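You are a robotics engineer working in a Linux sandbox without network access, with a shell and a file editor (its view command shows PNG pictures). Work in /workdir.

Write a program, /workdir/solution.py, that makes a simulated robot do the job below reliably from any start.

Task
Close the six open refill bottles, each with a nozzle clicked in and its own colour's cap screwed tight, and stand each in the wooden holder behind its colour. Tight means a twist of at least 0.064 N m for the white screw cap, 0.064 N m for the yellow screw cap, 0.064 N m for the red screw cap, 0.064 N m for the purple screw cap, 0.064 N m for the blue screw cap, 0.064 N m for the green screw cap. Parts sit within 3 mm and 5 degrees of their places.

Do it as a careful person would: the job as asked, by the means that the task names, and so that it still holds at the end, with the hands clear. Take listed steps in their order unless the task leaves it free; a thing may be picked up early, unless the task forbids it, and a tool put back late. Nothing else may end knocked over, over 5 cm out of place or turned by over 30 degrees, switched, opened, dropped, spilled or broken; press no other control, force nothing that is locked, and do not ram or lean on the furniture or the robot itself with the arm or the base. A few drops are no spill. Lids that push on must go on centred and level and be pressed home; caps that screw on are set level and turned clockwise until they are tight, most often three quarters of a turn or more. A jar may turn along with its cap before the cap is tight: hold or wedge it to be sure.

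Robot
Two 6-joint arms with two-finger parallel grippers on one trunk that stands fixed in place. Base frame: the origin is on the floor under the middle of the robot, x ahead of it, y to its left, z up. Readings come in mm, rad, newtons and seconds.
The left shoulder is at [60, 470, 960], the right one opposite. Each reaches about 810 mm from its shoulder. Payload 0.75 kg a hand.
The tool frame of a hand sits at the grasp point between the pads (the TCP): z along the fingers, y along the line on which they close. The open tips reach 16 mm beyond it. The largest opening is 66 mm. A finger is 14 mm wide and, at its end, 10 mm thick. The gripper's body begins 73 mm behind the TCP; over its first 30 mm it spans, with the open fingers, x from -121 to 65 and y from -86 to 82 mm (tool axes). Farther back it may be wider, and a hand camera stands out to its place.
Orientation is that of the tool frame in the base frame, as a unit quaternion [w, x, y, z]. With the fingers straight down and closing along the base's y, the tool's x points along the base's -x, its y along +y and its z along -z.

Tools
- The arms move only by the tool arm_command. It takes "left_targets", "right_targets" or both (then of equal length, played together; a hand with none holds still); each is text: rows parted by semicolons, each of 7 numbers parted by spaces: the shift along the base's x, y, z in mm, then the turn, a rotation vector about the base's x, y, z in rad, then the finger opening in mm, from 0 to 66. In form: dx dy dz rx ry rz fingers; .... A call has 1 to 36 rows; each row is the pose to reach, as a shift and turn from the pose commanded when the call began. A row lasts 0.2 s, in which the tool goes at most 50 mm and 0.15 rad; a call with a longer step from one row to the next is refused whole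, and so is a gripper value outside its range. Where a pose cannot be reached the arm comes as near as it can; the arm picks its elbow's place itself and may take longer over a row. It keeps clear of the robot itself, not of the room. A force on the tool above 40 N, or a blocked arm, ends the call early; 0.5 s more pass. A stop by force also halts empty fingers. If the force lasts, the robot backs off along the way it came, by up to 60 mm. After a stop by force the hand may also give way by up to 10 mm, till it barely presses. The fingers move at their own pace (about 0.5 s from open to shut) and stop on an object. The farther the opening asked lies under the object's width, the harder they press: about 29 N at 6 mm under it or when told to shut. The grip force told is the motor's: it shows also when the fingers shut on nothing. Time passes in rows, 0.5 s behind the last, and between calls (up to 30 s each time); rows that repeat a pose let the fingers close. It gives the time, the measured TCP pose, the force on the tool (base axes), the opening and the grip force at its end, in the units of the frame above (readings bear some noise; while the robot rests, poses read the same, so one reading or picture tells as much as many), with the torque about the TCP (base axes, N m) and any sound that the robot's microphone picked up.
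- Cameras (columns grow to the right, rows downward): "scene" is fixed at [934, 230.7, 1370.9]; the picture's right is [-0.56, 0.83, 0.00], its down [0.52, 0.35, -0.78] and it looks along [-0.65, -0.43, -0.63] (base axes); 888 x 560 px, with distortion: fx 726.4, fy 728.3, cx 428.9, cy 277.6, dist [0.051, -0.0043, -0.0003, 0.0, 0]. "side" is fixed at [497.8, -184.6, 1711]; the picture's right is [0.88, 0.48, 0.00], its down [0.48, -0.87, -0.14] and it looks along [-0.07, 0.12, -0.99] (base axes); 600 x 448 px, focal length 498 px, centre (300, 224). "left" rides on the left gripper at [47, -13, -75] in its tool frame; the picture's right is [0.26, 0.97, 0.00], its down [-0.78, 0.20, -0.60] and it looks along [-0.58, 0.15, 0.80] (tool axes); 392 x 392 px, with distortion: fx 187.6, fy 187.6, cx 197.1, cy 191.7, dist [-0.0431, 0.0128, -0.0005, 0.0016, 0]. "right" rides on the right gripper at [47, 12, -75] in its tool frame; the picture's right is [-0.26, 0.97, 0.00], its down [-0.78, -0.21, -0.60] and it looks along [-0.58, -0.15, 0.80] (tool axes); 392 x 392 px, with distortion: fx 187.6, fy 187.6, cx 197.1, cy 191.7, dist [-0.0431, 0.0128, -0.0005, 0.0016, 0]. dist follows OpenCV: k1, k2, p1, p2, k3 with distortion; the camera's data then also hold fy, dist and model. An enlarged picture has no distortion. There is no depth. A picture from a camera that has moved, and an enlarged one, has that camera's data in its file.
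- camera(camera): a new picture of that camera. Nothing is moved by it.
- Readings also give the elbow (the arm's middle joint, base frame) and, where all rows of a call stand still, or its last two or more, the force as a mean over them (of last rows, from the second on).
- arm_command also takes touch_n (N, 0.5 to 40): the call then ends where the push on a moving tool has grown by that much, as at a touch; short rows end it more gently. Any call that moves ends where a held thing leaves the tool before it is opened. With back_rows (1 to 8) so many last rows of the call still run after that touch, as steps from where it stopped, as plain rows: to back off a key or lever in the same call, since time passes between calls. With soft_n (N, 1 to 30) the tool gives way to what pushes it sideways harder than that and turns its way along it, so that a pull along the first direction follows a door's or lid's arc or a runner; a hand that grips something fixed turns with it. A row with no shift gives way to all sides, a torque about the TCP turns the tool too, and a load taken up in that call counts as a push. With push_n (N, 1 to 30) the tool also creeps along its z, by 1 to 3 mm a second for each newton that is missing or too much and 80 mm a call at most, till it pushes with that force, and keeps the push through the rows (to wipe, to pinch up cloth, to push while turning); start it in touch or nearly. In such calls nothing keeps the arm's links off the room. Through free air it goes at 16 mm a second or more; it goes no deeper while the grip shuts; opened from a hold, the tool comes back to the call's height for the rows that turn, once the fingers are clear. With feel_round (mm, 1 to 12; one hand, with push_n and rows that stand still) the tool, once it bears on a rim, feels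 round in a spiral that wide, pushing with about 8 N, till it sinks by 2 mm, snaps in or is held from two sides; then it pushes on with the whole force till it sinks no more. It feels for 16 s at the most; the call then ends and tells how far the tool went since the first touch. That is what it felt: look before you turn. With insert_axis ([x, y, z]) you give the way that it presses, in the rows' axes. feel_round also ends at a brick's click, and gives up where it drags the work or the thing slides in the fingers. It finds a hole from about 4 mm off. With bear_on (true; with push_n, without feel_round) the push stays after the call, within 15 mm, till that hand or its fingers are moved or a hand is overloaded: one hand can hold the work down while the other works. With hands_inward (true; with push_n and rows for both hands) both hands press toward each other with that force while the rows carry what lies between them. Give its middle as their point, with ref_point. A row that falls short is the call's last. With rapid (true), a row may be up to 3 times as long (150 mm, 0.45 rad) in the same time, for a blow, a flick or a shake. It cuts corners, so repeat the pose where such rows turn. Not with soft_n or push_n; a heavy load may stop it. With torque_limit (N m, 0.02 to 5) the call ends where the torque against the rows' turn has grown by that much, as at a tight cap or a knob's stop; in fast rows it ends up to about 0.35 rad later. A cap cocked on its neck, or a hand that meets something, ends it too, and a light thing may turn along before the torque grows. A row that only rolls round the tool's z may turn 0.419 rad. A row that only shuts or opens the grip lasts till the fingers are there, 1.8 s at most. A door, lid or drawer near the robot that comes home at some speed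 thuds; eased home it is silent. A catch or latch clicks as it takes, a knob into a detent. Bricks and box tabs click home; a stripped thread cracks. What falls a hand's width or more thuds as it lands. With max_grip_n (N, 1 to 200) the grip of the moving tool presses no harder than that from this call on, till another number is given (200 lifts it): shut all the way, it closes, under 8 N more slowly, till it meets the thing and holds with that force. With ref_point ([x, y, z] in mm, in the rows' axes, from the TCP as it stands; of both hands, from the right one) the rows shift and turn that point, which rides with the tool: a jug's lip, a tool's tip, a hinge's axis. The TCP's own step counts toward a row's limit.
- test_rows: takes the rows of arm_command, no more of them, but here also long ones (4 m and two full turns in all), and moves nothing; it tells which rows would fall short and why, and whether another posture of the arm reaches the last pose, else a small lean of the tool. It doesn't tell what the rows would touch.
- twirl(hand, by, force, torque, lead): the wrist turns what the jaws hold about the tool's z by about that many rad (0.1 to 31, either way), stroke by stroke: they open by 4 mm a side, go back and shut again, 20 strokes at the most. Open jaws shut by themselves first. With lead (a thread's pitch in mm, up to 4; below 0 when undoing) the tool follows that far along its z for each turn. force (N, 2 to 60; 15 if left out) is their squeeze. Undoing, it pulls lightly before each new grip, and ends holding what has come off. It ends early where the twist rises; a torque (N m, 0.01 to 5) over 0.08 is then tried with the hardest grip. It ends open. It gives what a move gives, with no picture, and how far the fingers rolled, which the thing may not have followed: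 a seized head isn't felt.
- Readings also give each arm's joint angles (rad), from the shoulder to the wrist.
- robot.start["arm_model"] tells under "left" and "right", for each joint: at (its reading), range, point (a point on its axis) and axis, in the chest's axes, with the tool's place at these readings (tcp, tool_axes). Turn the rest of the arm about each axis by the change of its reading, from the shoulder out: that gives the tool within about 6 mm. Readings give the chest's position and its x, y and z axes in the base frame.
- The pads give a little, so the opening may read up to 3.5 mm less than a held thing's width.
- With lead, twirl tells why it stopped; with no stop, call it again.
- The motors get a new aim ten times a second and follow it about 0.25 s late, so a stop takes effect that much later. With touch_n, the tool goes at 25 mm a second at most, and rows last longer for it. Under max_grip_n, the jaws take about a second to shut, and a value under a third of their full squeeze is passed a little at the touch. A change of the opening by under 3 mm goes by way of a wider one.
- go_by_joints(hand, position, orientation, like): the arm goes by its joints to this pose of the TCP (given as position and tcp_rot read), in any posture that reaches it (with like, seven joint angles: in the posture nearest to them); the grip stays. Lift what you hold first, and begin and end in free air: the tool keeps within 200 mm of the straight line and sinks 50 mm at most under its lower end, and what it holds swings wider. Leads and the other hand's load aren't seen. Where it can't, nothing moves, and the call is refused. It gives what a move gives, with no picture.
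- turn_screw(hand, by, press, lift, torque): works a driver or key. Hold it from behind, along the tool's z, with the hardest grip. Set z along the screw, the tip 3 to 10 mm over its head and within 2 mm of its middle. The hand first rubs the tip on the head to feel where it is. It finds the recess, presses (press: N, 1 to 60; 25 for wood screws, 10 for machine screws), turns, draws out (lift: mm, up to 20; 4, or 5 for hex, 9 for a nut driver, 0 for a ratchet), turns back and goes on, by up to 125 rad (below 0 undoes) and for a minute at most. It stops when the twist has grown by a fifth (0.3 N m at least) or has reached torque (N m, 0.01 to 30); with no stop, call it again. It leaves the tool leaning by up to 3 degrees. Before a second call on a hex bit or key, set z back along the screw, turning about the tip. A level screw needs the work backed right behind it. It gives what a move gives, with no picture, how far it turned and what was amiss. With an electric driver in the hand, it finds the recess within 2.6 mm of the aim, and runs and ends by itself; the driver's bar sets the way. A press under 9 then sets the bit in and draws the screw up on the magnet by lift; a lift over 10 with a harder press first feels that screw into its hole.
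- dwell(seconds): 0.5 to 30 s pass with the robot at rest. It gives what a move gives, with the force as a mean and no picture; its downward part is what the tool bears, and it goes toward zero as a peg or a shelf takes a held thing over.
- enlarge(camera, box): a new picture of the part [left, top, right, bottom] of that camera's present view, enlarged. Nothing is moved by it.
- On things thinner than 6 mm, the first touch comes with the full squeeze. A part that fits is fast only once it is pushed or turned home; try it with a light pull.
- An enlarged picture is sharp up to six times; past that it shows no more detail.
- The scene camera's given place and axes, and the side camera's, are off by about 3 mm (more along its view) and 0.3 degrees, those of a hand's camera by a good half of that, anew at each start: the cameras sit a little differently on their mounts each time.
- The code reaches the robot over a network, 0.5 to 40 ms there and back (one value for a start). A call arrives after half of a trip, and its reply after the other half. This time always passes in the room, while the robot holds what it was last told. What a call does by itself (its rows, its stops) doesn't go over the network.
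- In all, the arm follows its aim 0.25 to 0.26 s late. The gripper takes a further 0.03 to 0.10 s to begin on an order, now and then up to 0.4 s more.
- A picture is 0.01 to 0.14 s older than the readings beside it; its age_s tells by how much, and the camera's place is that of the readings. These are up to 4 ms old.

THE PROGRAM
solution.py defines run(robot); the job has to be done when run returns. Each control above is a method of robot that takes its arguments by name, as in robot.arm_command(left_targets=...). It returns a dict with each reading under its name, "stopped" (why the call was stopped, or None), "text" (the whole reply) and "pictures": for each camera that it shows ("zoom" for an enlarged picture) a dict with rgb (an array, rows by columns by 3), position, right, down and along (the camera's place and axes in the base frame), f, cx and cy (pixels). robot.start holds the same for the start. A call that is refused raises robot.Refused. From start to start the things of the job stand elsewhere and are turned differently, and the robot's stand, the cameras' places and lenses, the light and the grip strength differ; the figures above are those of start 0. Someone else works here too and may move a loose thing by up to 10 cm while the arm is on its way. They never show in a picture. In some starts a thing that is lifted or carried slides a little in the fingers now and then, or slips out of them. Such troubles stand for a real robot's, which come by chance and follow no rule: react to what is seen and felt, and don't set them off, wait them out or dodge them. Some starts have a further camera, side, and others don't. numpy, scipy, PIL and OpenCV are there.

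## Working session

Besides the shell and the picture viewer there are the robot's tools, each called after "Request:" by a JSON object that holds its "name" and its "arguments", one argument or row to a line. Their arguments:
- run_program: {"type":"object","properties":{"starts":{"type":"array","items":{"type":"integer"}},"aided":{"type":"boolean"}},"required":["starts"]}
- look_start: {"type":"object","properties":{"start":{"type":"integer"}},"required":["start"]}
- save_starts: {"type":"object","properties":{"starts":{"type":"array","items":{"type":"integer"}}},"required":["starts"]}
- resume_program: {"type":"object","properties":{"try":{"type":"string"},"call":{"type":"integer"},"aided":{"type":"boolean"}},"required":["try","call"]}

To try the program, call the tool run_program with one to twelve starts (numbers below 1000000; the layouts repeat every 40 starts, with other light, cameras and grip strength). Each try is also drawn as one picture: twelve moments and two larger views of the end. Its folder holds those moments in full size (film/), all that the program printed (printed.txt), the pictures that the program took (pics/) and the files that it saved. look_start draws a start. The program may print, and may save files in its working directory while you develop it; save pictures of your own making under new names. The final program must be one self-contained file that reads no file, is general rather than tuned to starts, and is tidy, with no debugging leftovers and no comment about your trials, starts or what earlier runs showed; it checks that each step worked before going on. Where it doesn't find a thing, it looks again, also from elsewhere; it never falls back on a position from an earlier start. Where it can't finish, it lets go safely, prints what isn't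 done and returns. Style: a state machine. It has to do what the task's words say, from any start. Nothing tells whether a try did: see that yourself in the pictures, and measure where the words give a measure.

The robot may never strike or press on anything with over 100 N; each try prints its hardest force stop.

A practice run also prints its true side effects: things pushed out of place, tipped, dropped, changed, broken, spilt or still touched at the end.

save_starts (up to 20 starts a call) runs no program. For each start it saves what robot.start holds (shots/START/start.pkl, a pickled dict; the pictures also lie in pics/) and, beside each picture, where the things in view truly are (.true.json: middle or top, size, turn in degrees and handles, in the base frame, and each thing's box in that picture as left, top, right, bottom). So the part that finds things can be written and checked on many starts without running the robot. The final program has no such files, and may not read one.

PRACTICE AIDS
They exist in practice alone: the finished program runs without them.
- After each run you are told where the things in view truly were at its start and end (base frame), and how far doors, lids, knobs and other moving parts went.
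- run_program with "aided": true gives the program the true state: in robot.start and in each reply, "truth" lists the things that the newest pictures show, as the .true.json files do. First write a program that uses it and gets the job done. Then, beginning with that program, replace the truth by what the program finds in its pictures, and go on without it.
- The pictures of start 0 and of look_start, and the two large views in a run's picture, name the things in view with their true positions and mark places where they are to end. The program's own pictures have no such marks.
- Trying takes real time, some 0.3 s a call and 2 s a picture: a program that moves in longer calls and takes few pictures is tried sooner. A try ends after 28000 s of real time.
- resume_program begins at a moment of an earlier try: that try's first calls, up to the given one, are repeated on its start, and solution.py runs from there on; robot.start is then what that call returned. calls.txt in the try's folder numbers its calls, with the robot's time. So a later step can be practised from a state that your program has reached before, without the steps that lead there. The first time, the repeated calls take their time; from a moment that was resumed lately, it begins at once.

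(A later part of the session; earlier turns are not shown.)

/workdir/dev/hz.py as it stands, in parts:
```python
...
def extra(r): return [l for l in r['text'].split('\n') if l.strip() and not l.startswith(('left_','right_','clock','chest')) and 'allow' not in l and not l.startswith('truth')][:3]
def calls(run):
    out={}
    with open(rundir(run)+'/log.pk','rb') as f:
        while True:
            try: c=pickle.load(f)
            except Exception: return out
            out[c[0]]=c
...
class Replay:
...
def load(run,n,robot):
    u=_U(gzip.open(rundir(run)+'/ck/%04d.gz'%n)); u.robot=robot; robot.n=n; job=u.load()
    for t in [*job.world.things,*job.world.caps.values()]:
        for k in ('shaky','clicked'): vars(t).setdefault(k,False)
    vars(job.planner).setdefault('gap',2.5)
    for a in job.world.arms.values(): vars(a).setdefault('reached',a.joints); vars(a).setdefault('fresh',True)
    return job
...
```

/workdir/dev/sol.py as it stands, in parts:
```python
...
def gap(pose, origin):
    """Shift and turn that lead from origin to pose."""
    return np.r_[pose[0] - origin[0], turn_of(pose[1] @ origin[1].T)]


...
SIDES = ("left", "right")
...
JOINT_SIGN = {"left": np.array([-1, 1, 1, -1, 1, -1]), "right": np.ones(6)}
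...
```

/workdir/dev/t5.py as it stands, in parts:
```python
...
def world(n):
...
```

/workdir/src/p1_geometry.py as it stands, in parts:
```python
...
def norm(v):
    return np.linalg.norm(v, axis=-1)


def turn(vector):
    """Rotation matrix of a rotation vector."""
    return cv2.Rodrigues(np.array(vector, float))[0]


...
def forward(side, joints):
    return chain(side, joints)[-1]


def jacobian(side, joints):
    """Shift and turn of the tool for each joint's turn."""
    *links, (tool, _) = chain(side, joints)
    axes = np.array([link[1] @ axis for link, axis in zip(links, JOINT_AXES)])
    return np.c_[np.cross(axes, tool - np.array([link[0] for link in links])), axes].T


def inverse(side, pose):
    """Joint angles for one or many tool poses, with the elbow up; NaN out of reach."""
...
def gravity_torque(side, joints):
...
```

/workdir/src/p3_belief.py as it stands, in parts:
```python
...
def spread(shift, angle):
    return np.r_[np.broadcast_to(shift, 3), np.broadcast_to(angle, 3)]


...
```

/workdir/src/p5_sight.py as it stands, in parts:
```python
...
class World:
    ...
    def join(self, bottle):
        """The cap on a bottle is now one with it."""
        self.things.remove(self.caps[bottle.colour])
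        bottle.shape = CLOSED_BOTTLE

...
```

```bash
cd /workdir; cat > dev/seg.py <<'E'
import sys,re,glob
d=glob.glob('/workdir/runs/%03d_start%s'%(int(sys.argv[1].split('_')[0]),sys.argv[1].split('_')[1]))[0]
a,b=int(sys.argv[2]),int(sys.argv[3]); n=0; skip=sys.argv[4].split(',') if len(sys.argv)>4 else []
for l in open(d+'/trace.txt'):
    m=re.match(r'\s*(?:==|pic|settle|grip|sink|bear|!) (\d+)',l)
    if m: n=int(m[1])
    if a<=n<=b and l.split()[0] not in skip: print(l.rstrip()[:180])
E
python3 dev/seg.py 036_57 108 143; cd dev; python3 - <<'E'
from hz import *
C=calls('036_57'); last=None
for n in range(120,143):
    r=C[n][3]; x=[(x['centre'],x['tilt'],x['yaw']) for x in r.get('truth',[]) if 'nozzle' in x['name'] and x['centre'][1]<-380]
    if 'right_position' in r: print(n,C[n][1],r['clock'],r['right_position'],r['right_grip_width'],r['right_force'],x if x!=last else '',extra(r))
    elif x!=last: print(n,x)
    last=x
E
```

```text
   settle 108 [-0.24  0.12  0.61] [0.05 0.08 0.33] fz -0.2
   sink 109 6.9 True [ 1.44 -0.18  6.27] f [-4.  -3.3  4.5]
   bear 110 F 5 off [ 1.45 -0.17  6.25] lean 0.5 f [-1.  -1.5  4.9] mz 0.03 w 13.0 q5 0.35
   bear 111 F 8 off [ 1.01 -0.59  5.95] lean 0.3 f [ 0.7 -0.5  7. ] mz 0.0 w 13.0 q5 0.35
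   bear 112 F 11 off [ 0.66 -1.13  4.71] lean 0.1 f [-1.7 -1.8  7.8] mz -0.02 w 13.0 q5 0.36
   ! 113 None ['heard: snap']
   bear 113 F 14 off [-0.05 -1.34  1.25] lean 0.4 f [-1.6 -2.1 10.8] mz -0.02 w 13.1 q5 0.36
   bear 114 F 9 off [-0.01 -1.13  0.94] lean 0.6 f [-1.5 -1.5  7.3] mz -0.03 w 13.1 q5 0.36
   bear 115 F 0 off [-0.04 -0.79  0.93] lean 0.5 f [ 0.1 -1.2  4.2] mz -0.01 w 13.0 q5 0.36
   bear 116 F 0 off [-0.11 -0.77  0.79] lean 0.6 f [-4.  -5.  -0.6] mz 0.03 w 13.0 q5 0.36
   grip 117 30.0 w 30.2 0.1
    pic 120 right f417 H92~ yB58
    pic 120 scene f4466 yB43 pB75~
   peer yB:[0.6 -1.6 0.0]t1/0
== 120 plan_nozzle ('red', 'nozzle') t=144 real=360 cpu=50
== 120 take ('red', 'nozzle') t=144 real=362 cpu=52
  take nozzle right at [ 446. -414.  758.] tilt 42 q [-0.29  0.63  1.94  1.    1.   -2.55] cost 1.8
    pic 123 right f188 H75 rB83 bB56~ yC83 gC84 bC87 pC83 wC0~ N86 N90 N82 N69
    pic 125 scene f2397 rB86 bB82 yC95~ pC60 N76 N82 N80 N88
    pic 127 right f561 N87~ N95~ N77
   peer N:[-0.0 -0.5 0.1]t98/99
   settle 129 [ 0.89 -1.97  1.42] [ 0.   -0.16 -0.24] fz -2.4
    pic 130 right f562 H56 N96 N85 N94~ N87
   peer N:[-0.1 -0.5 0.0]t98/99
   settle 133 [-0.91  0.23  2.5 ] [-0.06 -0.14  0.06] fz -2.5
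   ! 134 None ['heard: thud']
   grip 134 0 w 0.2 24.7
   grip 135 30.0 w 30.1 0.0
PRINT Trouble: the fingers did not close properly on the nozzle.
== 135 recover ('red', 'nozzle') t=162 real=390 cpu=55
== 136 plan_nozzle ('red', 'nozzle') t=163 real=392 cpu=55
== 136 take ('red', 'nozzle') t=163 real=394 cpu=57
  take nozzle right at [ 447. -414.  758.] tilt 43 q [-0.29  0.64  1.94  1.    1.01 -2.55] cost 1.8
    pic 138 right f188 H78 rB83 bB65 wB37~ yC79 gC77 bC71 pC86 wC0~ N87 N88 N87 N0
    pic 140 scene f2397 rB86 bB81 yC97~ pC62 N77 N82 N76 N0
    pic 142 right f210 H74 rB84 bB70 wB0~ yC82 gC85 bC75 pC89 wC0~ N88 N83 N69 N0
PRINT Trouble: the nozzle is no longer where it was.
== 142 recover ('red', 'nozzle') t=169 real=405 cpu=59
== 142 search ('red', 'nozzle') t=169 real=405 cpu=59
120 [([445.0, -430.0, 756.0], 98, -151.0)]
121 arm_command 147.3 [418.1, -28.6, 872.3] 30.2 [1.0, 0.7, -2.7]  []
122 arm_command 150.5 [449.2, -439.1, 882.7] 30.2 [0.2, -0.7, 0.5]  []
124 dwell 152.9 [449.0, -438.7, 882.2] 30.2 [0.5, 0.3, 0.3]  []
126 arm_command 154.8 [450.6, -436.4, 797.0] 30.2 [-2.8, 0.8, 1.6]  []
128 arm_command 156.1 [454.1, -440.6, 774.3] 29.8 [-6.2, -0.8, 7.8]  []
129 arm_command 157.0 [455.4, -441.7, 775.5] 30.0 [1.1, -0.6, -2.4]  []
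131 arm_command 158.2 [455.2, -441.6, 774.6] 30.2 [-3.1, -0.9, 5.3]  []
132 arm_command 158.9 [455.3, -441.7, 774.6] 30.3 [-1.9, -2.1, 7.8]  []
133 arm_command 159.7 [453.7, -439.4, 776.1] 30.1 [2.9, -0.9, -2.5]  []
134 arm_command 160.8 [454.0, -439.7, 777.8] 0.2 [2.9, -0.7, -1.7] [([516.0, -596.0, 44.0], 42, 100.0)] ['heard: thud']
135 arm_command 161.7 [453.9, -439.7, 777.8] 30.1 [0.4, -1.0, -1.0] [([342.0, -653.0, 15.0], 75, -59.0)] []
136 arm_command 163.1 [452.1, -436.0, 881.7] 30.1 [0.1, 0.1, -1.6] [([335.0, -629.0, 6.0], 98, 101.0)] []
137 arm_command 165.4 [451.5, -438.9, 884.1] 30.1 [0.9, 0.7, -1.3]  []
139 dwell 167.3 [451.9, -439.0, 884.6] 30.1 [-0.9, 0.8, -2.4]  []
141 dwell 168.9 [452.5, -439.1, 885.0] 30.1 [-0.6, -0.2, -2.0]  []
```

View /workdir/shots/17/pics/000_scene.png

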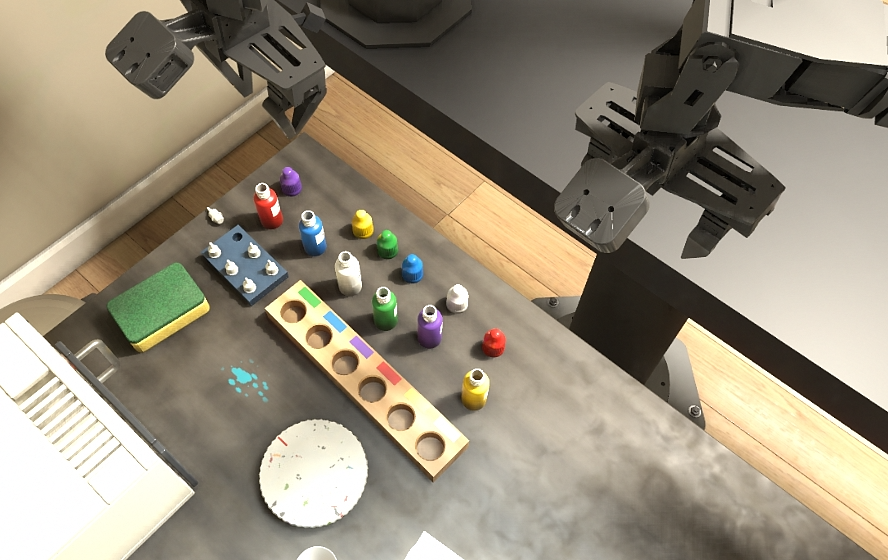

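```bash
cd /workdir; python3 dev/seg.py 036_56 1288 1312; echo; python3 dev/seg.py 036_49 616 640; echo; python3 dev/seg.py 036_49 232 345 pic
```

```text
    pic 1288 right f484 gB87~ gC89
    pic 1288 scene f4152 gB88~ gC85
   peer  local [ 0.02 -0.07 62.01] [-0.12  0.26]
== 1288 plan_screwing ('green', 'screw') t=1598 real=3562 cpu=327
== 1288 screw ('green', 'screw') t=1598 real=3562 cpu=327
  take green cap right at [406. -42. 812.] tilt 0 q [ 0.88  0.82  0.97  0.01  1.36 -2.71] cost 0.3
    pic 1291 right f188 H82~ gB81~ bB81~ pB63~ gC89
    pic 1293 scene f2072 H88~ rB89 yB66 gB93~ bB80 pB84 wB48 gC92
    pic 1295 right f583 gB84~ gC88
   peer  local [ 0.01 -0.07 62.14] [-0.22  0.3 ]
   settle 1296 [-0.04  0.01 -0.49] [-0.2   0.22 -0.04] fz 0.0
    pic 1297 right f491 gB75~ gC83
   peer  local [ 0.01 -0.09 62.22] [-0.14  0.29]
   settle 1297 [ 0.04 -0.13 -0.56] [-0.2   0.23 -0.03] fz 0.0
   grip 1298 0 w 23.8 27.9
   grip 1299 34.0 w 33.9 0.1
PRINT Trouble: the fingers did not close properly on the green cap.
== 1299 recover ('green', 'screw') t=1608 real=3576 cpu=329
== 1300 plan_screwing ('green', 'screw') t=1609 real=3578 cpu=329
== 1300 screw ('green', 'screw') t=1609 real=3578 cpu=329
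  take green cap right at [406. -42. 812.] tilt 0 q [ 0.89  0.82  0.97  0.01  1.36 -2.71] cost 0.3
    pic 1302 right f188 H84~ rB67~ gB58~ bB80~ pB54~ gC87
    pic 1304 scene f2072 H88~ rB86 yB64 gB56~ bB83 pB83 wB50 gC91
    pic 1306 right f569 gB56~ gC81
   peer  local [ 0.3  -0.17 61.54] [-0.39  0.51]
   settle 1307 [-0.29  0.58  0.71] [-0.27  0.23  0.39] fz 1.2
    pic 1308 right f495 gB82~ gC83
   peer  local [ 0.29 -0.18 61.86] [-0.2   0.45]
   settle 1308 [-0.34  0.54  0.43] [-0.27  0.28  0.4 ] fz 1.2
   grip 1309 0 w 13.3 28.3
   bear 1310 F 14.0 off [ 0.85  0.44 -0.57] lean 0.3 f [ 1.4  1.2 13.8] mz -0.04 w 13.3 q5 -2.71
   bear 1311 F 14.0 off [ 0.86  0.43 -0.57] lean 0.3 f [ 1.1  1.9 13.7] mz 0.03 w 13.3 q5 -2.71
   bear 1312 F 14.0 off [ 0.4  -0.17 -0.91] lean 0.4 f [ 2.6  2.1 14. ] mz 0.03 w 13.3 q5 -2.18

    pic 619 left f188 yB73~ pB79~ yC81 wC78
    pic 621 scene f3006 yB86~ pB80 yC47 wC61
    pic 623 left f556 yB98~ yC83
   peer yC:[6.8 -5.5 0.1]t0/0 local [-0.   -0.03 59.77] [0.02 0.09]
   settle 624 [ 0.18 -0.09 -1.46] [ 0.21  0.11 -0.16] fz 1.2
    pic 625 left f491 yB98~ yC86
   peer yC:[6.8 -5.5 0.1]t0/0 local [-0.01 -0.04 59.8 ] [0.02 0.03]
   settle 625 [-0.02 -0.2  -1.59] [ 0.2   0.1  -0.16] fz 1.2
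   grip 626 0 w 23.7 33.0
   grip 627 34.0 w 34.3 0.0
PRINT Trouble: the fingers did not close properly on the yellow cap.
== 627 recover ('yellow', 'screw') t=680 real=1531 cpu=163
== 628 plan_screwing ('yellow', 'screw') t=681 real=1532 cpu=163
== 628 screw ('yellow', 'screw') t=681 real=1532 cpu=163
  take yellow cap left at [492. 141. 810.] tilt 0 q [-0.64  0.82  0.98 -0.03  1.35 -2.73] cost 0.3
    pic 630 left f188 yB73~ pB83~ yC87 wC77
    pic 632 scene f3006 yB53~ pB79 yC59 wC62
    pic 634 left f588 yB94~ yC88
   peer yC:[7.1 -5.5 -0.2]t0/0 local [-0.14 -0.06 60.13] [-0.34 -0.07]
   settle 635 [ 0.06  0.54 -0.1 ] [ 0.3  -0.04 -0.09] fz 1.0
    pic 636 left f495 yB98~ yC86
   peer yC:[7.1 -5.4 -0.3]t0/0 local [-0.1  -0.06 60.13] [-0.32 -0.11]
   settle 636 [ 0.1   0.52 -0.1 ] [ 0.3  -0.06 -0.09] fz 1.0
   grip 637 0 w 13.2 33.5
   bear 638 F 14.0 off [0.16 0.24 0.09] lean 0.3 f [ 3.4 -1.4 14.5] mz 0.0 w 13.2 q5 -2.73
   bear 639 F 14.0 off [-0.33  0.41  0.1 ] lean 0.1 f [-2.4  1.7 10.7] mz 0.01 w 13.2 q5 -2.73
   bear 640 F 14.0 off [-0.66  0.57 -0.12] lean 0.4 f [-1.2  1.8 11.8] mz 0.01 w 13.2 q5 -2.21

   settle 236 [ 1.56 -0.58 -1.52] [ 0.2   0.   -0.28] fz -0.9
   peer  gB:[5.9 -5.9 0.0]t0/0 local [-0.73  0.18 27.43] [16.23  0.09]
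   settle 240 [-0.93  0.78 -1.61] [-0.24 -0.07  0.05] fz 1.9
   peer  gB:[6.7 -5.6 0.0]t0/0 local [-0.66  0.22 26.73] [16.22  0.13]
   settle 243 [-0.48  0.58 -0.76] [0.02 0.18 0.04] fz -0.8
   sink 244 6.9 False [1.71 1.63 7.05] f [1.8 2.7 8.3]
   bear 245 F 5 off [1.37 1.1  6.95] lean 0.8 f [-0.1  0.5  3.7] mz 0.01 w 10.4 q5 -2.27
   bear 246 F 8 off [ 0.05 -0.7   6.7 ] lean 0.1 f [1.1 2.4 4.5] mz 0.01 w 10.4 q5 -2.27
   bear 247 F 11 off [-0.5  -0.73  6.67] lean 0.1 f [-0.1  1.4  6.5] mz 0.01 w 10.4 q5 -2.26
   ! 248 None ['heard: snap']
   bear 248 F 14 off [-1.97 -0.95  2.73] lean 0.4 f [0.4 0.3 8.7] mz 0.02 w 10.4 q5 -2.27
   bear 249 F 9 off [-1.3  -0.41  2.52] lean 0.4 f [-1.1 -0.4 10.6] mz 0.02 w 10.4 q5 -2.27
   bear 250 F 0 off [-0.84  0.02  2.42] lean 0.5 f [-1.8 -1.4  5.1] mz 0.03 w 10.4 q5 -2.27
   bear 251 F 0 off [1.8  0.03 2.2 ] lean 0.2 f [1.6 1.5 1.4] mz 0.0 w 10.4 q5 -2.27
   grip 252 30.0 w 29.5 0.1
   peer  local [ 0.03  0.05 63.39] [ 0.01 -0.27]
PRINT Trouble: the nozzle in the green bottle has not clicked in.
== 255 recover ('green', 'nozzle') t=275 real=747 cpu=91
== 256 plan_nozzle ('green', 'nozzle') t=278 real=749 cpu=91
== 256 take ('green', 'nozzle') t=278 real=750 cpu=91
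  take nozzle right at [504. -44. 813.] tilt 16 q [0.74 0.9  0.89 0.01 1.11 0.13] cost 0.7
   peer  local [-0.06  0.13 62.98] [-0.26 -0.09]
   settle 263 [ 0.76  1.28 -0.5 ] [0.07 0.01 0.08] fz 1.3
   peer  local [ 0.11  0.07 62.69] [-0.59 -0.08]
   settle 272 [-0.12  0.08 -1.07] [ 0.03  0.14 -0.16] fz -1.5
   grip 273 0 w 10.1 33.5
== 273 deliver ('green', 'nozzle') t=296 real=779 cpu=95
  put nozzle to green bottle [504. -44. 812.]
   bear 274 F 5 off [-0.71 -0.64 -0.25] lean 0.5 f [-0.3  0.2 -0.8] mz 0.02 w 10.1 q5 0.14
   bear 275 F 8 off [-2.37 -0.15 -1.05] lean 0.2 f [1.8 2.5 0.8] mz 0.04 w 10.1 q5 0.14
   bear 276 F 11 off [-2.8  -1.16 -1.27] lean 0.4 f [-2.3 -2.1  5.1] mz -0.01 w 10.7 q5 0.14
   bear 277 F 14 off [-2.59 -1.07 -1.38] lean 0.5 f [-0.2  0.6 10.9] mz -0.01 w 10.7 q5 0.14
   bear 278 F 17 off [-1.98 -1.04 -1.46] lean 0.4 f [-2.6 -1.9 15.1] mz 0.0 w 10.7 q5 0.13
   bear 279 F 20 off [-1.51 -0.67 -1.58] lean 0.4 f [-4.1 -3.3 19.4] mz 0.04 w 10.7 q5 0.13
   bear 280 F 23 off [-0.6  -1.17 -1.56] lean 0.5 f [-3.9 -3.2 20.8] mz 0.0 w 10.7 q5 0.13
   bear 281 F 0 off [ 0.65  0.28 -1.36] lean 0.3 f [-4.  -3.9  9. ] mz 0.05 w 10.7 q5 0.13
   bear 282 F 0 off [ 2.01  1.73 -1.  ] lean 0.2 f [-2.7 -2.8  5.6] mz 0.0 w 10.7 q5 0.13
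   bear 283 F 0 off [ 2.53  2.27 -1.07] lean 0.7 f [2.5 3.6 4.8] mz 0.01 w 10.7 q5 0.13
   bear 284 F 0 off [ 1.8   1.61 -1.19] lean 0.5 f [3.8 4.3 1.1] mz -0.01 w 10.7 q5 0.13
   grip 285 30.0 w 30.5 0.1
   peer  local [-0.03  0.05 62.91] [-0.41 -0.09]
PRINT Trouble: the nozzle in the green bottle has not clicked in.
== 288 recover ('green', 'nozzle') t=308 real=806 cpu=97
== 289 plan_nozzle ('green', 'nozzle') t=311 real=808 cpu=97
== 289 take ('green', 'nozzle') t=311 real=809 cpu=97
  take nozzle right at [504. -43. 813.] tilt 16 q [0.74 0.9  0.88 0.01 1.11 0.14] cost 0.7
   peer  local [-0.05  0.06 62.8 ] [-0.31 -0.09]
   settle 296 [-0.43  0.01 -0.08] [-0.14  0.19  0.18] fz 0.8
   peer  local [-0.04  0.06 62.79] [-0.38 -0.13]
   settle 297 [-0.43  0.12 -0.09] [-0.13  0.19  0.17] fz 0.8
   grip 298 0 w 10.7 32.7
== 298 deliver ('green', 'nozzle') t=318 real=823 cpu=99
  put nozzle to green bottle [504. -43. 812.]
   bear 299 F 5 off [0.01 0.78 0.61] lean 0.5 f [-2.5 -1.1  4.5] mz 0.0 w 10.7 q5 0.14
   bear 300 F 8 off [-0.09  0.22  0.5 ] lean 0.4 f [ 0.2 -1.8  4.9] mz -0.01 w 10.7 q5 0.13
   bear 301 F 11 off [-0.27 -0.19  0.48] lean 0.1 f [-1.  -1.5  9.9] mz 0.01 w 10.7 q5 0.13
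   bear 302 F 14 off [-0.23 -0.61  0.35] lean 0.2 f [-2.1 -1.3 11.3] mz -0.03 w 10.7 q5 0.13
   bear 303 F 17 off [-0.   -0.48  0.22] lean 0.2 f [ 0.6  0.6 16.4] mz -0.01 w 10.7 q5 0.13
   bear 304 F 20 off [ 0.17 -0.63  0.07] lean 0.1 f [ 1.2  0.7 18.1] mz 0.0 w 10.7 q5 0.14
   bear 305 F 23 off [-0.14 -0.96  0.02] lean 0.3 f [-0.5 -2.  19.6] mz 0.02 w 10.7 q5 0.14
   bear 306 F 0 off [ 0.45 -0.16  0.14] lean 0.3 f [-3.8 -3.8  9.8] mz 0.02 w 10.7 q5 0.14
   bear 307 F 0 off [1.6  1.34 0.38] lean 0.2 f [1.2 0.8 5.6] mz -0.02 w 10.7 q5 0.14
   bear 308 F 0 off [1.13 1.25 0.37] lean 0.2 f [2. 1. 2.] mz -0.04 w 10.7 q5 0.14
   grip 309 30.0 w 30.8 0.0
   peer  local [-0.17  0.03 62.99] [-0.49 -0.61]
PRINT Trouble: the nozzle in the green bottle has not clicked in.
== 312 recover ('green', 'nozzle') t=329 real=851 cpu=100
== 313 plan_nozzle ('green', 'nozzle') t=331 real=853 cpu=100
== 313 take ('green', 'nozzle') t=331 real=855 cpu=101
  take nozzle right at [505. -41. 813.] tilt 16 q [ 0.72  0.91  0.87  0.08  1.12 -0.12] cost 0.7
   peer  local [-0.14  0.07 62.94] [-0.27 -0.79]
   settle 320 [-0.15  0.48  1.58] [-0.17  0.2  -0.23] fz 0.9
   peer  local [-0.1   0.06 62.99] [-0.34 -0.83]
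   settle 324 [ 0.65 -0.27  0.65] [ 0.05 -0.22 -0.05] fz 0.6
   grip 325 0 w 10.9 33.0
== 325 deliver ('green', 'nozzle') t=339 real=874 cpu=103
  put nozzle to green bottle [505. -41. 812.]
   bear 326 F 5 off [ 0.54 -0.68  0.85] lean 0.8 f [-1.8 -1.4  4.3] mz 0.02 w 10.9 q5 -0.11
   bear 327 F 8 off [ 0.62 -0.48  0.91] lean 0.3 f [-2.7 -1.9  5.9] mz -0.02 w 10.9 q5 -0.11
   bear 328 F 11 off [ 0.57 -0.5   0.77] lean 0.1 f [-2.2 -1.9  8.6] mz -0.03 w 10.9 q5 -0.11
   bear 329 F 14 off [ 0.6  -0.57  0.8 ] lean 0.1 f [-0.8 -1.  12.8] mz 0.0 w 10.9 q5 -0.11
   bear 330 F 17 off [ 0.53 -0.65  0.7 ] lean 0.1 f [ 1.   1.6 16.4] mz 0.01 w 10.9 q5 -0.11
   bear 331 F 20 off [ 0.53 -0.64  0.67] lean 0.1 f [ 2.6  1.9 18.8] mz -0.01 w 10.9 q5 -0.11
   bear 332 F 23 off [ 0.22 -0.96  0.14] lean 0.1 f [-0.6  0.7 21.8] mz -0.02 w 10.9 q5 -0.11
   bear 333 F 0 off [ 0.54 -0.41  0.5 ] lean 0.2 f [-4.1 -3.2  6.1] mz -0.01 w 10.9 q5 -0.11
   bear 334 F 0 off [1.2  0.71 0.73] lean 0.2 f [-1.4 -1.8  6.7] mz 0.01 w 10.9 q5 -0.10
   bear 335 F 0 off [1.35 1.26 0.75] lean 0.5 f [3.6 2.3 5.1] mz 0.01 w 10.9 q5 -0.10
   bear 336 F 0 off [-0.23  1.25  0.67] lean 0.2 f [ 1.3  1.4 -1.3] mz 0.01 w 10.9 q5 -0.10
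   grip 337 30.0 w 29.4 0.1
   peer  local [-0.06  0.05 62.91] [-0.26 -0.51]
PRINT Trouble: the nozzle in the green bottle has not clicked in.
== 340 recover ('green', 'nozzle') t=351 real=900 cpu=104
== 341 plan_nozzle ('green', 'nozzle') t=353 real=901 cpu=104
== 341 take ('green', 'nozzle') t=353 real=902 cpu=104
  take nozzle right at [505. -40. 813.] tilt 16 q [ 0.72  0.91  0.86  0.08  1.12 -0.11] cost 0.7
```

```bash
cd /workdir; python3 dev/seg.py 036_56 520 720 pic | cut -c1-140 | awk 'NR<45 || NR>125' | head -90; cd dev; python3 - <<'E'
from hz import *
for run,n in (('036_56',1298),('036_49',626),('036_56',1309),('036_49',637)):
    C=calls(run)
    for k in range(n-3,n+2):
        r=C[k][3]; s='right' if run=='036_56' else 'left'
        if s+'_position' in r: print(k,C[k][1],r['clock'],r[s+'_position'],r[s+'_grip_width'],r[s+'_grasp_force'])
    print()
E
```

```text
   peer pC:[2.4 0.7 -0.3]t0/0
   settle 527 [0.25 0.84 0.18] [0.1  0.08 0.1 ] fz 1.0
   peer pC:[2.4 0.7 -0.3]t0/0
   settle 530 [ 0.66 -0.38 -0.15] [-0.   -0.07  0.17] fz -2.0
   grip 531 0 w 24.1 27.8
== 531 deliver ('purple', 'cap') t=670 real=1528 cpu=163
  put purple cap to purple bottle [407.  28. 812.]
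   settle 539 [ 0.03  1.92 -0.27] [ 0.29 -0.1   0.16] fz 0.9
   peer pC:[2.1 0.2 -2.2]t3/0 pB:[3.1 -0.2 0.0]t0/0 local [-0.88  0.2  20.14] [17.25 -0.61]
   settle 542 [ 0.13 -0.3   1.88] [0.31 0.05 0.18] fz 0.5
   peer pC:[2.8 0.1 -1.6]t3/0 pB:[3.1 -0.2 0.0]t0/0 local [-0.96  0.21 20.12] [17.43 -0.66]
   settle 550 [ 0.43  0.44 -0.1 ] [0.12 0.01 0.29] fz -1.5
   sink 551 7.0 False [ 2.62  2.5  11.2 ] f [-0.2 -0.4  6.3]
   settle 553 [ 0.75  0.04 -0.42] [ 0.12  0.03 -0.02] fz -3.1
   sink 554 7.0 False [ 2.67  1.31 10.93] f [1.  0.3 5.9]
   settle 557 [-0.36  0.11  0.56] [ 0.09  0.2  -0.02] fz -0.7
   sink 558 7.0 False [ 2.39  2.5  11.05] f [-0.7 -1.   8.2]
   settle 560 [-0.62 -0.28 -1.02] [-0.11  0.2   0.08] fz -0.5
   sink 561 7.0 False [ 3.23  0.59 11.3 ] f [-0.5 -1.   7.4]
   peer pC:[2.3 0.7 -1.4]t6/0 pB:[2.3 -0.1 0.0]t0/0 local [-1.02  0.23 20.16] [17.44 -0.73]
   settle 565 [-0.14 -0.03 -0.91] [ 0.03  0.08 -0.08] fz -0.2
   sink 566 7.0 False [ 2.66  2.11 11.26] f [0.7 0.6 7.7]
   settle 567 [-0.58 -0.01 -0.6 ] [-0.1   0.06 -0.  ] fz 0.4
   sink 568 7.0 False [ 4.97  1.58 11.17] f [ 1.3  2.2 10.7]
   settle 569 [ 0.26 -0.84 -0.02] [-0.28  0.03 -0.  ] fz -1.6
   sink 570 7.0 False [ 3.12  2.11 11.3 ] f [-2.7 -3.2  7.4]
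   settle 574 [ 0.51 -0.04  0.83] [ 0.07 -0.21 -0.07] fz 0.0
   sink 575 7.0 False [ 2.31  0.91 10.97] f [-2.4 -2.6  8. ]
   peer pC:[2.8 -0.2 -1.2]t6/0 pB:[2.5 -0.2 0.0]t0/0 local [-1.05  0.25 20.17] [17.48 -0.76]
   settle 578 [ 0.27 -0.22 -1.34] [-0.27 -0.11 -0.  ] fz 1.5
   sink 579 7.0 False [ 4.76  1.49 11.23] f [ 1.2  0.5 10.2]
   settle 581 [0.06 0.02 0.31] [0.21 0.1  0.01] fz -0.8
   sink 582 7.0 False [ 1.33  1.53 11.29] f [-1.1 -3.3  8.4]
   settle 583 [-0.46  0.27 -0.93] [-0.03 -0.17 -0.  ] fz 1.6
   sink 584 7.0 False [ 1.51  1.39 11.19] f [-0.8 -2.4  7.7]
   settle 585 [-0.48 -0.65 -0.71] [-0.21  0.14 -0.  ] fz -1.5
   sink 586 7.0 False [ 3.55  3.34 11.48] f [ 1.5  1.4 11.4]
   peer pC:[2.2 1.4 -0.5]t6/0 pB:[2.9 0.6 0.0]t1/0 local [-1.05  0.24 20.16] [17.52 -0.74]
   settle 589 [ 0.22  0.54 -0.03] [-0.15  0.25  0.  ] fz -1.5
   sink 590 7.0 False [ 3.62  2.65 10.88] f [-0.6  1.4 11.6]
   settle 593 [0.86 0.23 0.33] [ 0.07  0.1  -0.45] fz -1.2
   sink 594 7.0 False [ 3.04  1.85 11.11] f [0.9 1.3 7.8]
   settle 596 [-0.51 -0.07 -0.19] [-0.02 -0.07  0.01] fz 0.7
   sink 597 7.0 False [ 3.24  2.38 11.29] f [-0.7 -1.4  6.3]
1296 arm_command 1605.4 [408.5, -42.3, 855.5] 34.4 0.0
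1298 arm_command 1606.8 [408.5, -42.8, 851.5] 23.8 27.9
1299 arm_command 1607.9 [408.3, -43.7, 851.4] 33.9 0.1

624 arm_command 677.9 [499.3, 137.0, 850.3] 33.7 0.0
626 arm_command 679.0 [498.2, 137.8, 848.9] 23.7 33.0
627 arm_command 679.9 [498.1, 137.6, 848.7] 34.3 0.0

1307 arm_command 1613.9 [408.8, -41.8, 856.0] 33.9 0.1
1309 arm_command 1615.0 [408.9, -41.7, 855.6] 13.3 28.3
1310 arm_command 1616.0 [409.5, -41.9, 855.4] 13.3 28.2

635 arm_command 685.5 [498.9, 137.6, 852.0] 34.3 0.0
637 arm_command 686.6 [498.7, 137.6, 850.8] 13.2 33.5
638 arm_command 687.5 [498.7, 137.8, 850.5] 13.2 32.8
```

```bash
cd /workdir; python3 dev/seg.py 036_56 520 565 | grep -v "sink\|settle" | cut -c1-140; python3 dev/seg.py 036_56 598 730 pic,sink,settle,bear| cut -c1-140;  echo; python3 dev/seg.py 036_52 790 1010 pic,settle,bear | awk '!/sink/ || NR%4==0' | cut -c1-140 | head -60
```

```text
    pic 522 right f188 pC0 N87
    pic 522 right f188 pC88 N87
    pic 524 scene f2171 bB75 gC70 pC74 N77
    pic 526 right f510 pC80 N82
   peer pC:[2.4 0.7 -0.3]t0/0
    pic 528 right f400 pC74 N85
   peer pC:[2.4 0.7 -0.3]t0/0
   grip 531 0 w 24.1 27.8
== 531 deliver ('purple', 'cap') t=670 real=1528 cpu=163
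  put purple cap to purple bottle [407.  28. 812.]
    pic 533 right f370 pC48 N84
    pic 536 right f188 H67 rB56 yB74 gB93 pB78~ wB82 pC59 wC52~
    pic 538 scene f2058 H86~ rB85 yB62 gB86 pB79 wB77 gC76~ bC87 pC60~ wC87~
    pic 541 right f371 H68~ gB80~ pB75~ pC55 wC47~
    pic 541 scene f3647 gB86 pB91 pC49~
   peer pC:[2.1 0.2 -2.2]t3/0 pB:[3.1 -0.2 0.0]t0/0 local [-0.88  0.2  20.14] [17.25 -0.61]
    pic 544 right f337 H79~ gB87~ pB43~ pC51 wC63~
    pic 544 scene f3668 yB0~ gB82 pB91~ pC47~
   peer pC:[2.8 0.1 -1.6]t3/0 pB:[3.1 -0.2 0.0]t0/0 local [-0.96  0.21 20.12] [17.43 -0.66]
    pic 564 right f332 H93~ gB87~ pB75~ pC48 wC48~
    pic 564 scene f3690 yB0~ gB83 pB89~ pC52~
   peer pC:[2.3 0.7 -1.4]t6/0 pB:[2.3 -0.1 0.0]t0/0 local [-1.02  0.23 20.16] [17.44 -0.73]
   peer pC:[2.3 0.5 -1.2]t6/0 pB:[2.6 -0.3 0.0]t0/0 local [-1.06  0.25 20.17] [17.54 -0.77]
PRINT Trouble: the purple cap does not go in.
== 611 recover ('purple', 'cap') t=772 real=1790 cpu=174
== 612 deliver ('purple', 'cap') t=773 real=1794 cpu=174
  put purple cap to purple bottle [406.  28. 812.]
   peer pC:[2.5 0.7 -1.1]t6/0 pB:[2.6 0.7 0.0]t0/0 local [-1.2   0.29 20.38] [17.23 -0.98]
   peer pC:[3.6 0.3 -0.9]t6/0 pB:[3.6 0.7 0.0]t2/0 local [-1.19  0.3  20.44] [17.12 -1.03]
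   peer pC:[2.7 0.0 -1.2]t6/0 pB:[2.9 -0.2 0.1]t1/0 local [-1.19  0.31 20.41] [17.16 -1.09]
   peer pC:[2.6 -0.2 -1.2]t6/0 pB:[2.8 -0.3 0.1]t0/0 local [-1.18  0.31 20.38] [17.18 -1.1 ]
   peer pC:[2.4 -0.0 -1.1]t6/0 pB:[2.9 -0.3 0.1]t0/0 local [-1.18  0.31 20.36] [17.21 -1.12]
   peer pC:[2.4 -0.3 -1.5]t6/0 pB:[3.2 -0.1 0.1]t1/0 local [-1.19  0.33 20.37] [17.19 -1.16]
PRINT Trouble: the purple cap does not go in.
== 692 recover ('purple', 'cap') t=865 real=2031 cpu=187
== 693 deliver ('purple', 'cap') t=866 real=2032 cpu=187
  put purple cap to purple bottle [406.  28. 812.]
   peer pC:[3.3 0.4 -1.3]t6/0 pB:[3.1 -0.1 0.1]t0/0 local [-1.18  0.34 20.52] [16.91 -1.26]
   peer pC:[2.5 0.6 -1.0]t6/0 pB:[3.0 -0.2 0.1]t0/0 local [-1.16  0.36 20.49] [16.96 -1.35]
   peer pC:[2.9 0.3 -1.2]t6/0 pB:[3.1 -0.2 0.1]t0/0 local [-1.15  0.37 20.45] [16.95 -1.4 ]
   grip 728 44.0 w 44.1 0.0

   peer wC:[-1.9 -1.7 -0.7]t1/0 wB:[-1.2 -2.1 0.0]t0/0 local [ 5.13  0.07 18.72] [-7.52 -0.35]
   peer wC:[-2.1 -2.0 -1.1]t0/1 wB:[-1.2 -2.1 0.0]t0/0 local [ 5.15  0.08 18.65] [-7.47 -0.36]
   sink 803 7.0 False [2.45 1.68 9.25] f [-2.7 -1.1 13.5]
   peer wC:[-1.7 -2.2 0.3]t1/0 wB:[-1.4 -1.2 0.0]t0/0 local [ 5.16  0.09 18.62] [-7.45 -0.34]
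   sink 817 7.0 False [1.48 0.9  7.91] f [-0.6 -1.2 10.9]
   peer wC:[-1.9 -1.3 0.1]t1/1 wB:[-1.8 -1.6 0.0]t0/0 local [ 5.17  0.09 18.61] [-7.45 -0.34]
   sink 845 7.0 False [1.87 1.97 9.37] f [-0.9 -0.6  7.5]
   peer wC:[-2.1 -2.0 0.3]t1/0 wB:[-1.9 -1.6 0.0]t0/0 local [ 5.17  0.09 18.61] [-7.45 -0.33]
   sink 858 7.0 False [1.57 1.57 9.03] f [-0.4 -0.4 10.8]
   peer wC:[-2.0 -1.4 -0.4]t1/0 wB:[-1.9 -1.7 0.0]t0/0 local [ 5.17  0.09 18.6 ] [-7.42 -0.33]
   sink 871 7.0 False [-0.63  0.71  8.98] f [-2.5 -0.7 10.3]
PRINT Trouble: the white cap does not go in.
== 881 recover ('white', 'cap') t=1012 real=2214 cpu=185
== 882 deliver ('white', 'cap') t=1013 real=2217 cpu=185
  put white cap to white bottle [ 473. -233.  812.]
   peer wC:[-2.1 -1.9 -0.6]t1/0 wB:[-1.1 -1.0 0.0]t0/0 local [ 5.15  0.06 18.55] [-7.27 -0.25]
   peer wC:[-1.3 -1.9 -1.2]t1/0 wB:[-1.2 -1.0 0.0]t0/0 local [ 5.14  0.06 18.53] [-7.28 -0.25]
   sink 905 7.0 False [1.09 0.9  9.28] f [-2.4 -2.3 11. ]
   peer wC:[-2.2 -2.2 -0.5]t1/0 wB:[-1.3 -1.2 0.0]t0/0 local [ 5.14  0.07 18.54] [-7.28 -0.24]
   sink 916 7.0 False [2.11 1.54 9.47] f [-1.2 -0.9  9. ]
   peer wC:[-1.7 -1.9 -0.5]t1/0 wB:[-1.4 -1.2 0.0]t0/0 local [ 5.13  0.07 18.53] [-7.25 -0.24]
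   sink 926 7.0 False [1.78 2.04 9.24] f [-1.   0.1  9.1]
   peer wC:[-1.7 -1.8 -0.2]t1/0 wB:[-1.4 -1.2 0.0]t0/0 local [ 5.14  0.07 18.53] [-7.25 -0.23]
   sink 935 7.0 False [2.04 1.41 9.11] f [-2.3 -0.8  9.8]
   peer wC:[-2.2 -2.3 -0.4]t1/0 wB:[-1.5 -1.3 0.0]t0/0 local [ 5.14  0.07 18.53] [-7.25 -0.24]
   sink 965 7.0 False [2.04 2.22 9.12] f [-3.6 -2.3 11.5]
PRINT Trouble: the white cap does not go in.
== 966 recover ('white', 'cap') t=1109 real=2415 cpu=192
== 967 deliver ('white', 'cap') t=1110 real=2417 cpu=192
  put white cap to white bottle [ 473. -233.  812.]
   peer wC:[-1.8 -1.2 0.6]t1/0 wB:[-1.7 -1.4 0.0]t0/0 local [ 5.09  0.07 18.54] [-7.14 -0.2 ]
   peer wC:[-1.9 -1.3 -0.5]t1/0 wB:[-1.7 -1.5 0.0]t0/0 local [ 5.1   0.07 18.52] [-7.16 -0.21]
   sink 988 7.0 False [1.19 0.47 8.17] f [-0.1 -0.7  7.1]
   peer wC:[-1.5 -2.2 -0.1]t1/0 wB:[-1.3 -1.7 0.0]t0/0 local [ 5.1   0.07 18.52] [-7.16 -0.21]
   sink 999 7.0 False [2.95 2.84 9.69] f [-1.4 -0.2  8.6]
```

```bash
cd /workdir/dev; cat > fr.py <<'E'
from hz import *
def joints_of(side,r):
    w,*xyz=r[side+'_tcp_rot']; pose=np.array(r[side+'_position'],float),Rotation.from_quat([*xyz,w]).as_matrix()
    j=np.delete(r[side+'_joint angles'],2)*JOINT_SIGN[side]; wt=1/spread(0.08,0.0007)
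    M=np.r_[jacobian(side,j)*wt[:,None],np.eye(6)/0.0006]; m=np.r_[gap(pose,forward(side,j))*wt,np.zeros(6)]
    return j+np.linalg.lstsq(M,m,rcond=None)[0]
def series(run,side):
    C=calls(run); job=load(run,0,Replay(run)); arm=job.world.arms[side]; cmd=arm.command; out=[]
    for n in sorted(C):
        _,name,kw,r=C[n]
        if isinstance(r,str) or side+'_position' not in r: continue
        rows=[]
        if side+'_targets' in kw:
            o=forward(side,cmd)
            for row in kw[side+'_targets'].split(';'):
                v=np.array(row.split(),float); rows.append(inverse(side,(o[0]+v[:3],turn(v[3:6])@o[1])))
            if not np.isnan(rows[-1]).any(): cmd=rows[-1]
        q=joints_of(side,r)
        out.append(dict(n=n,t=r['clock'],c=cmd,q=q,rows=rows,f=np.array(r[side+'_force']),m=np.array(r[side+'_moment']),tau=gravity_torque(side,q),w=r[side+'_grip_width']))
    return out
if __name__=='__main__':
    D={(os.path.basename(d),s):series('%s_%s'%(sys.argv[1],d.split('start')[1]),s) for d in sorted(glob.glob('/workdir/runs/%s_*'%sys.argv[1])) for s in SIDES}
    pickle.dump(D,open('/tmp/fr.pk','wb'))
E
python3 fr.py 036; python3 - <<'E'
from hz import *
D=pickle.load(open('/tmp/fr.pk','rb'))
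for key,S in D.items():
    if key[1]=='left': continue
    c,q,tau,f=(np.array([s[k] for s in S]) for k in('c','q','tau','f')); mv=np.array([len(s['rows'])>0 for s in S])
    dq=np.r_[[q[0]*0],np.diff(q,axis=0)]; out=[]
    for j in range(6):
        ok=mv&(abs(dq[:,j])>0.008)&(norm(f)<5)
        A=np.c_[np.ones(ok.sum()),-tau[ok,j],np.sign(dq[ok,j])]; y=(c-q)[ok,j]*1000
        w=np.linalg.lstsq(A,y,rcond=None)[0]; out.append('%5.1f %4.1f %4.1f ±%.1f'%(*w,np.std(y-A@w)))
    print(key[0][-2:],' | '.join(out))
E
```

```text
45  -1.0  0.0  2.5 ±3.8 |  -4.4  1.7 14.7 ±6.0 |   8.1  6.3  5.7 ±9.5 |  -0.8 18.8  0.9 ±6.9 |  10.1 38.1  2.6 ±8.2 |  -0.9 588.8  5.3 ±7.1
48  -0.9  0.0  3.0 ±4.2 |  -2.7  1.9 15.5 ±6.9 |  12.2  7.9  5.3 ±10.8 |  -1.7  7.9  0.5 ±7.4 |  12.9 27.8  2.5 ±8.3 |  -0.5 -539.5  0.5 ±8.6
49  -1.3  0.0  1.7 ±3.2 |   1.9  2.8 14.3 ±7.3 | -31.2 -7.0  5.1 ±9.9 |   0.0 25.0  3.0 ±7.9 |   0.9 29.8  3.4 ±7.7 |  -2.1 40.9  4.5 ±7.2
50 -42.0  0.0  0.5 ±113.7 | -18.8 -0.6  8.8 ±42.5 | 130.0 42.1  4.8 ±78.3 |   9.8 -2.3 -1.6 ±52.8 |  33.1 65.6  3.4 ±89.1 | 148.4 49469.3 -43.5 ±1191.5
51  -3.8  0.0  3.0 ±4.6 |   1.8  2.7 15.3 ±5.1 |  -7.3  1.1  6.4 ±9.5 |   0.4 13.3  2.0 ±7.1 |   6.6 23.7  2.8 ±8.3 |  -2.0 -286.1  1.7 ±7.4
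52  -1.3  0.0  1.8 ±4.0 |  -4.9  1.9 13.5 ±5.0 |  14.9  7.1  6.9 ±6.9 |  -1.4  4.8  1.0 ±4.7 |   4.4 -3.8  2.9 ±5.7 |  -3.4 708.8  2.4 ±5.2
53  -3.2  0.0  0.3 ±5.3 |  -3.1  1.9 14.4 ±8.2 | -27.9 -4.1  4.8 ±13.0 |   2.7  0.5  2.2 ±6.8 |   5.9 40.4  1.6 ±9.2 |  -0.9 -844.6  2.0 ±7.4
56  -1.2  0.0  1.5 ±3.1 |  -7.3  1.1 13.8 ±6.4 |  24.5 12.0  4.1 ±8.7 |   0.5 13.3  1.3 ±6.4 |  13.5 -6.3  2.6 ±8.5 |  -2.5 366.0  3.6 ±6.9
57  -1.6  0.0  2.1 ±4.2 |  -2.9  2.2 12.2 ±6.7 |  -9.8 -1.0  5.7 ±8.3 |   1.1 25.8  1.1 ±3.0 |   1.6 48.0  2.2 ±6.0 |  -3.1 272.2  3.3 ±5.0
58  -0.4  0.0  2.5 ±3.9 |  -1.9  2.3 13.8 ±7.4 |  36.3 12.8  5.2 ±11.7 |  -1.3 19.7  1.3 ±4.6 |   3.9 16.0  3.7 ±9.8 |   1.0 1493.8  3.2 ±5.2
61  -5.5  0.0  2.7 ±7.0 |  14.8  3.8 15.5 ±7.6 | -20.5 -1.6  6.9 ±14.5 |   3.6 32.8  1.7 ±4.9 |   8.2 29.7  2.3 ±9.6 |  -4.1 -1742.1  1.4 ±6.2
72  -1.3  0.0  1.9 ±3.1 |   0.1  2.6 14.1 ±5.3 |  -2.8  0.9  6.5 ±8.1 |   4.4 21.0  3.0 ±6.4 |   3.3 15.5  3.0 ±6.7 |  -1.6 941.2  3.3 ±5.9
```

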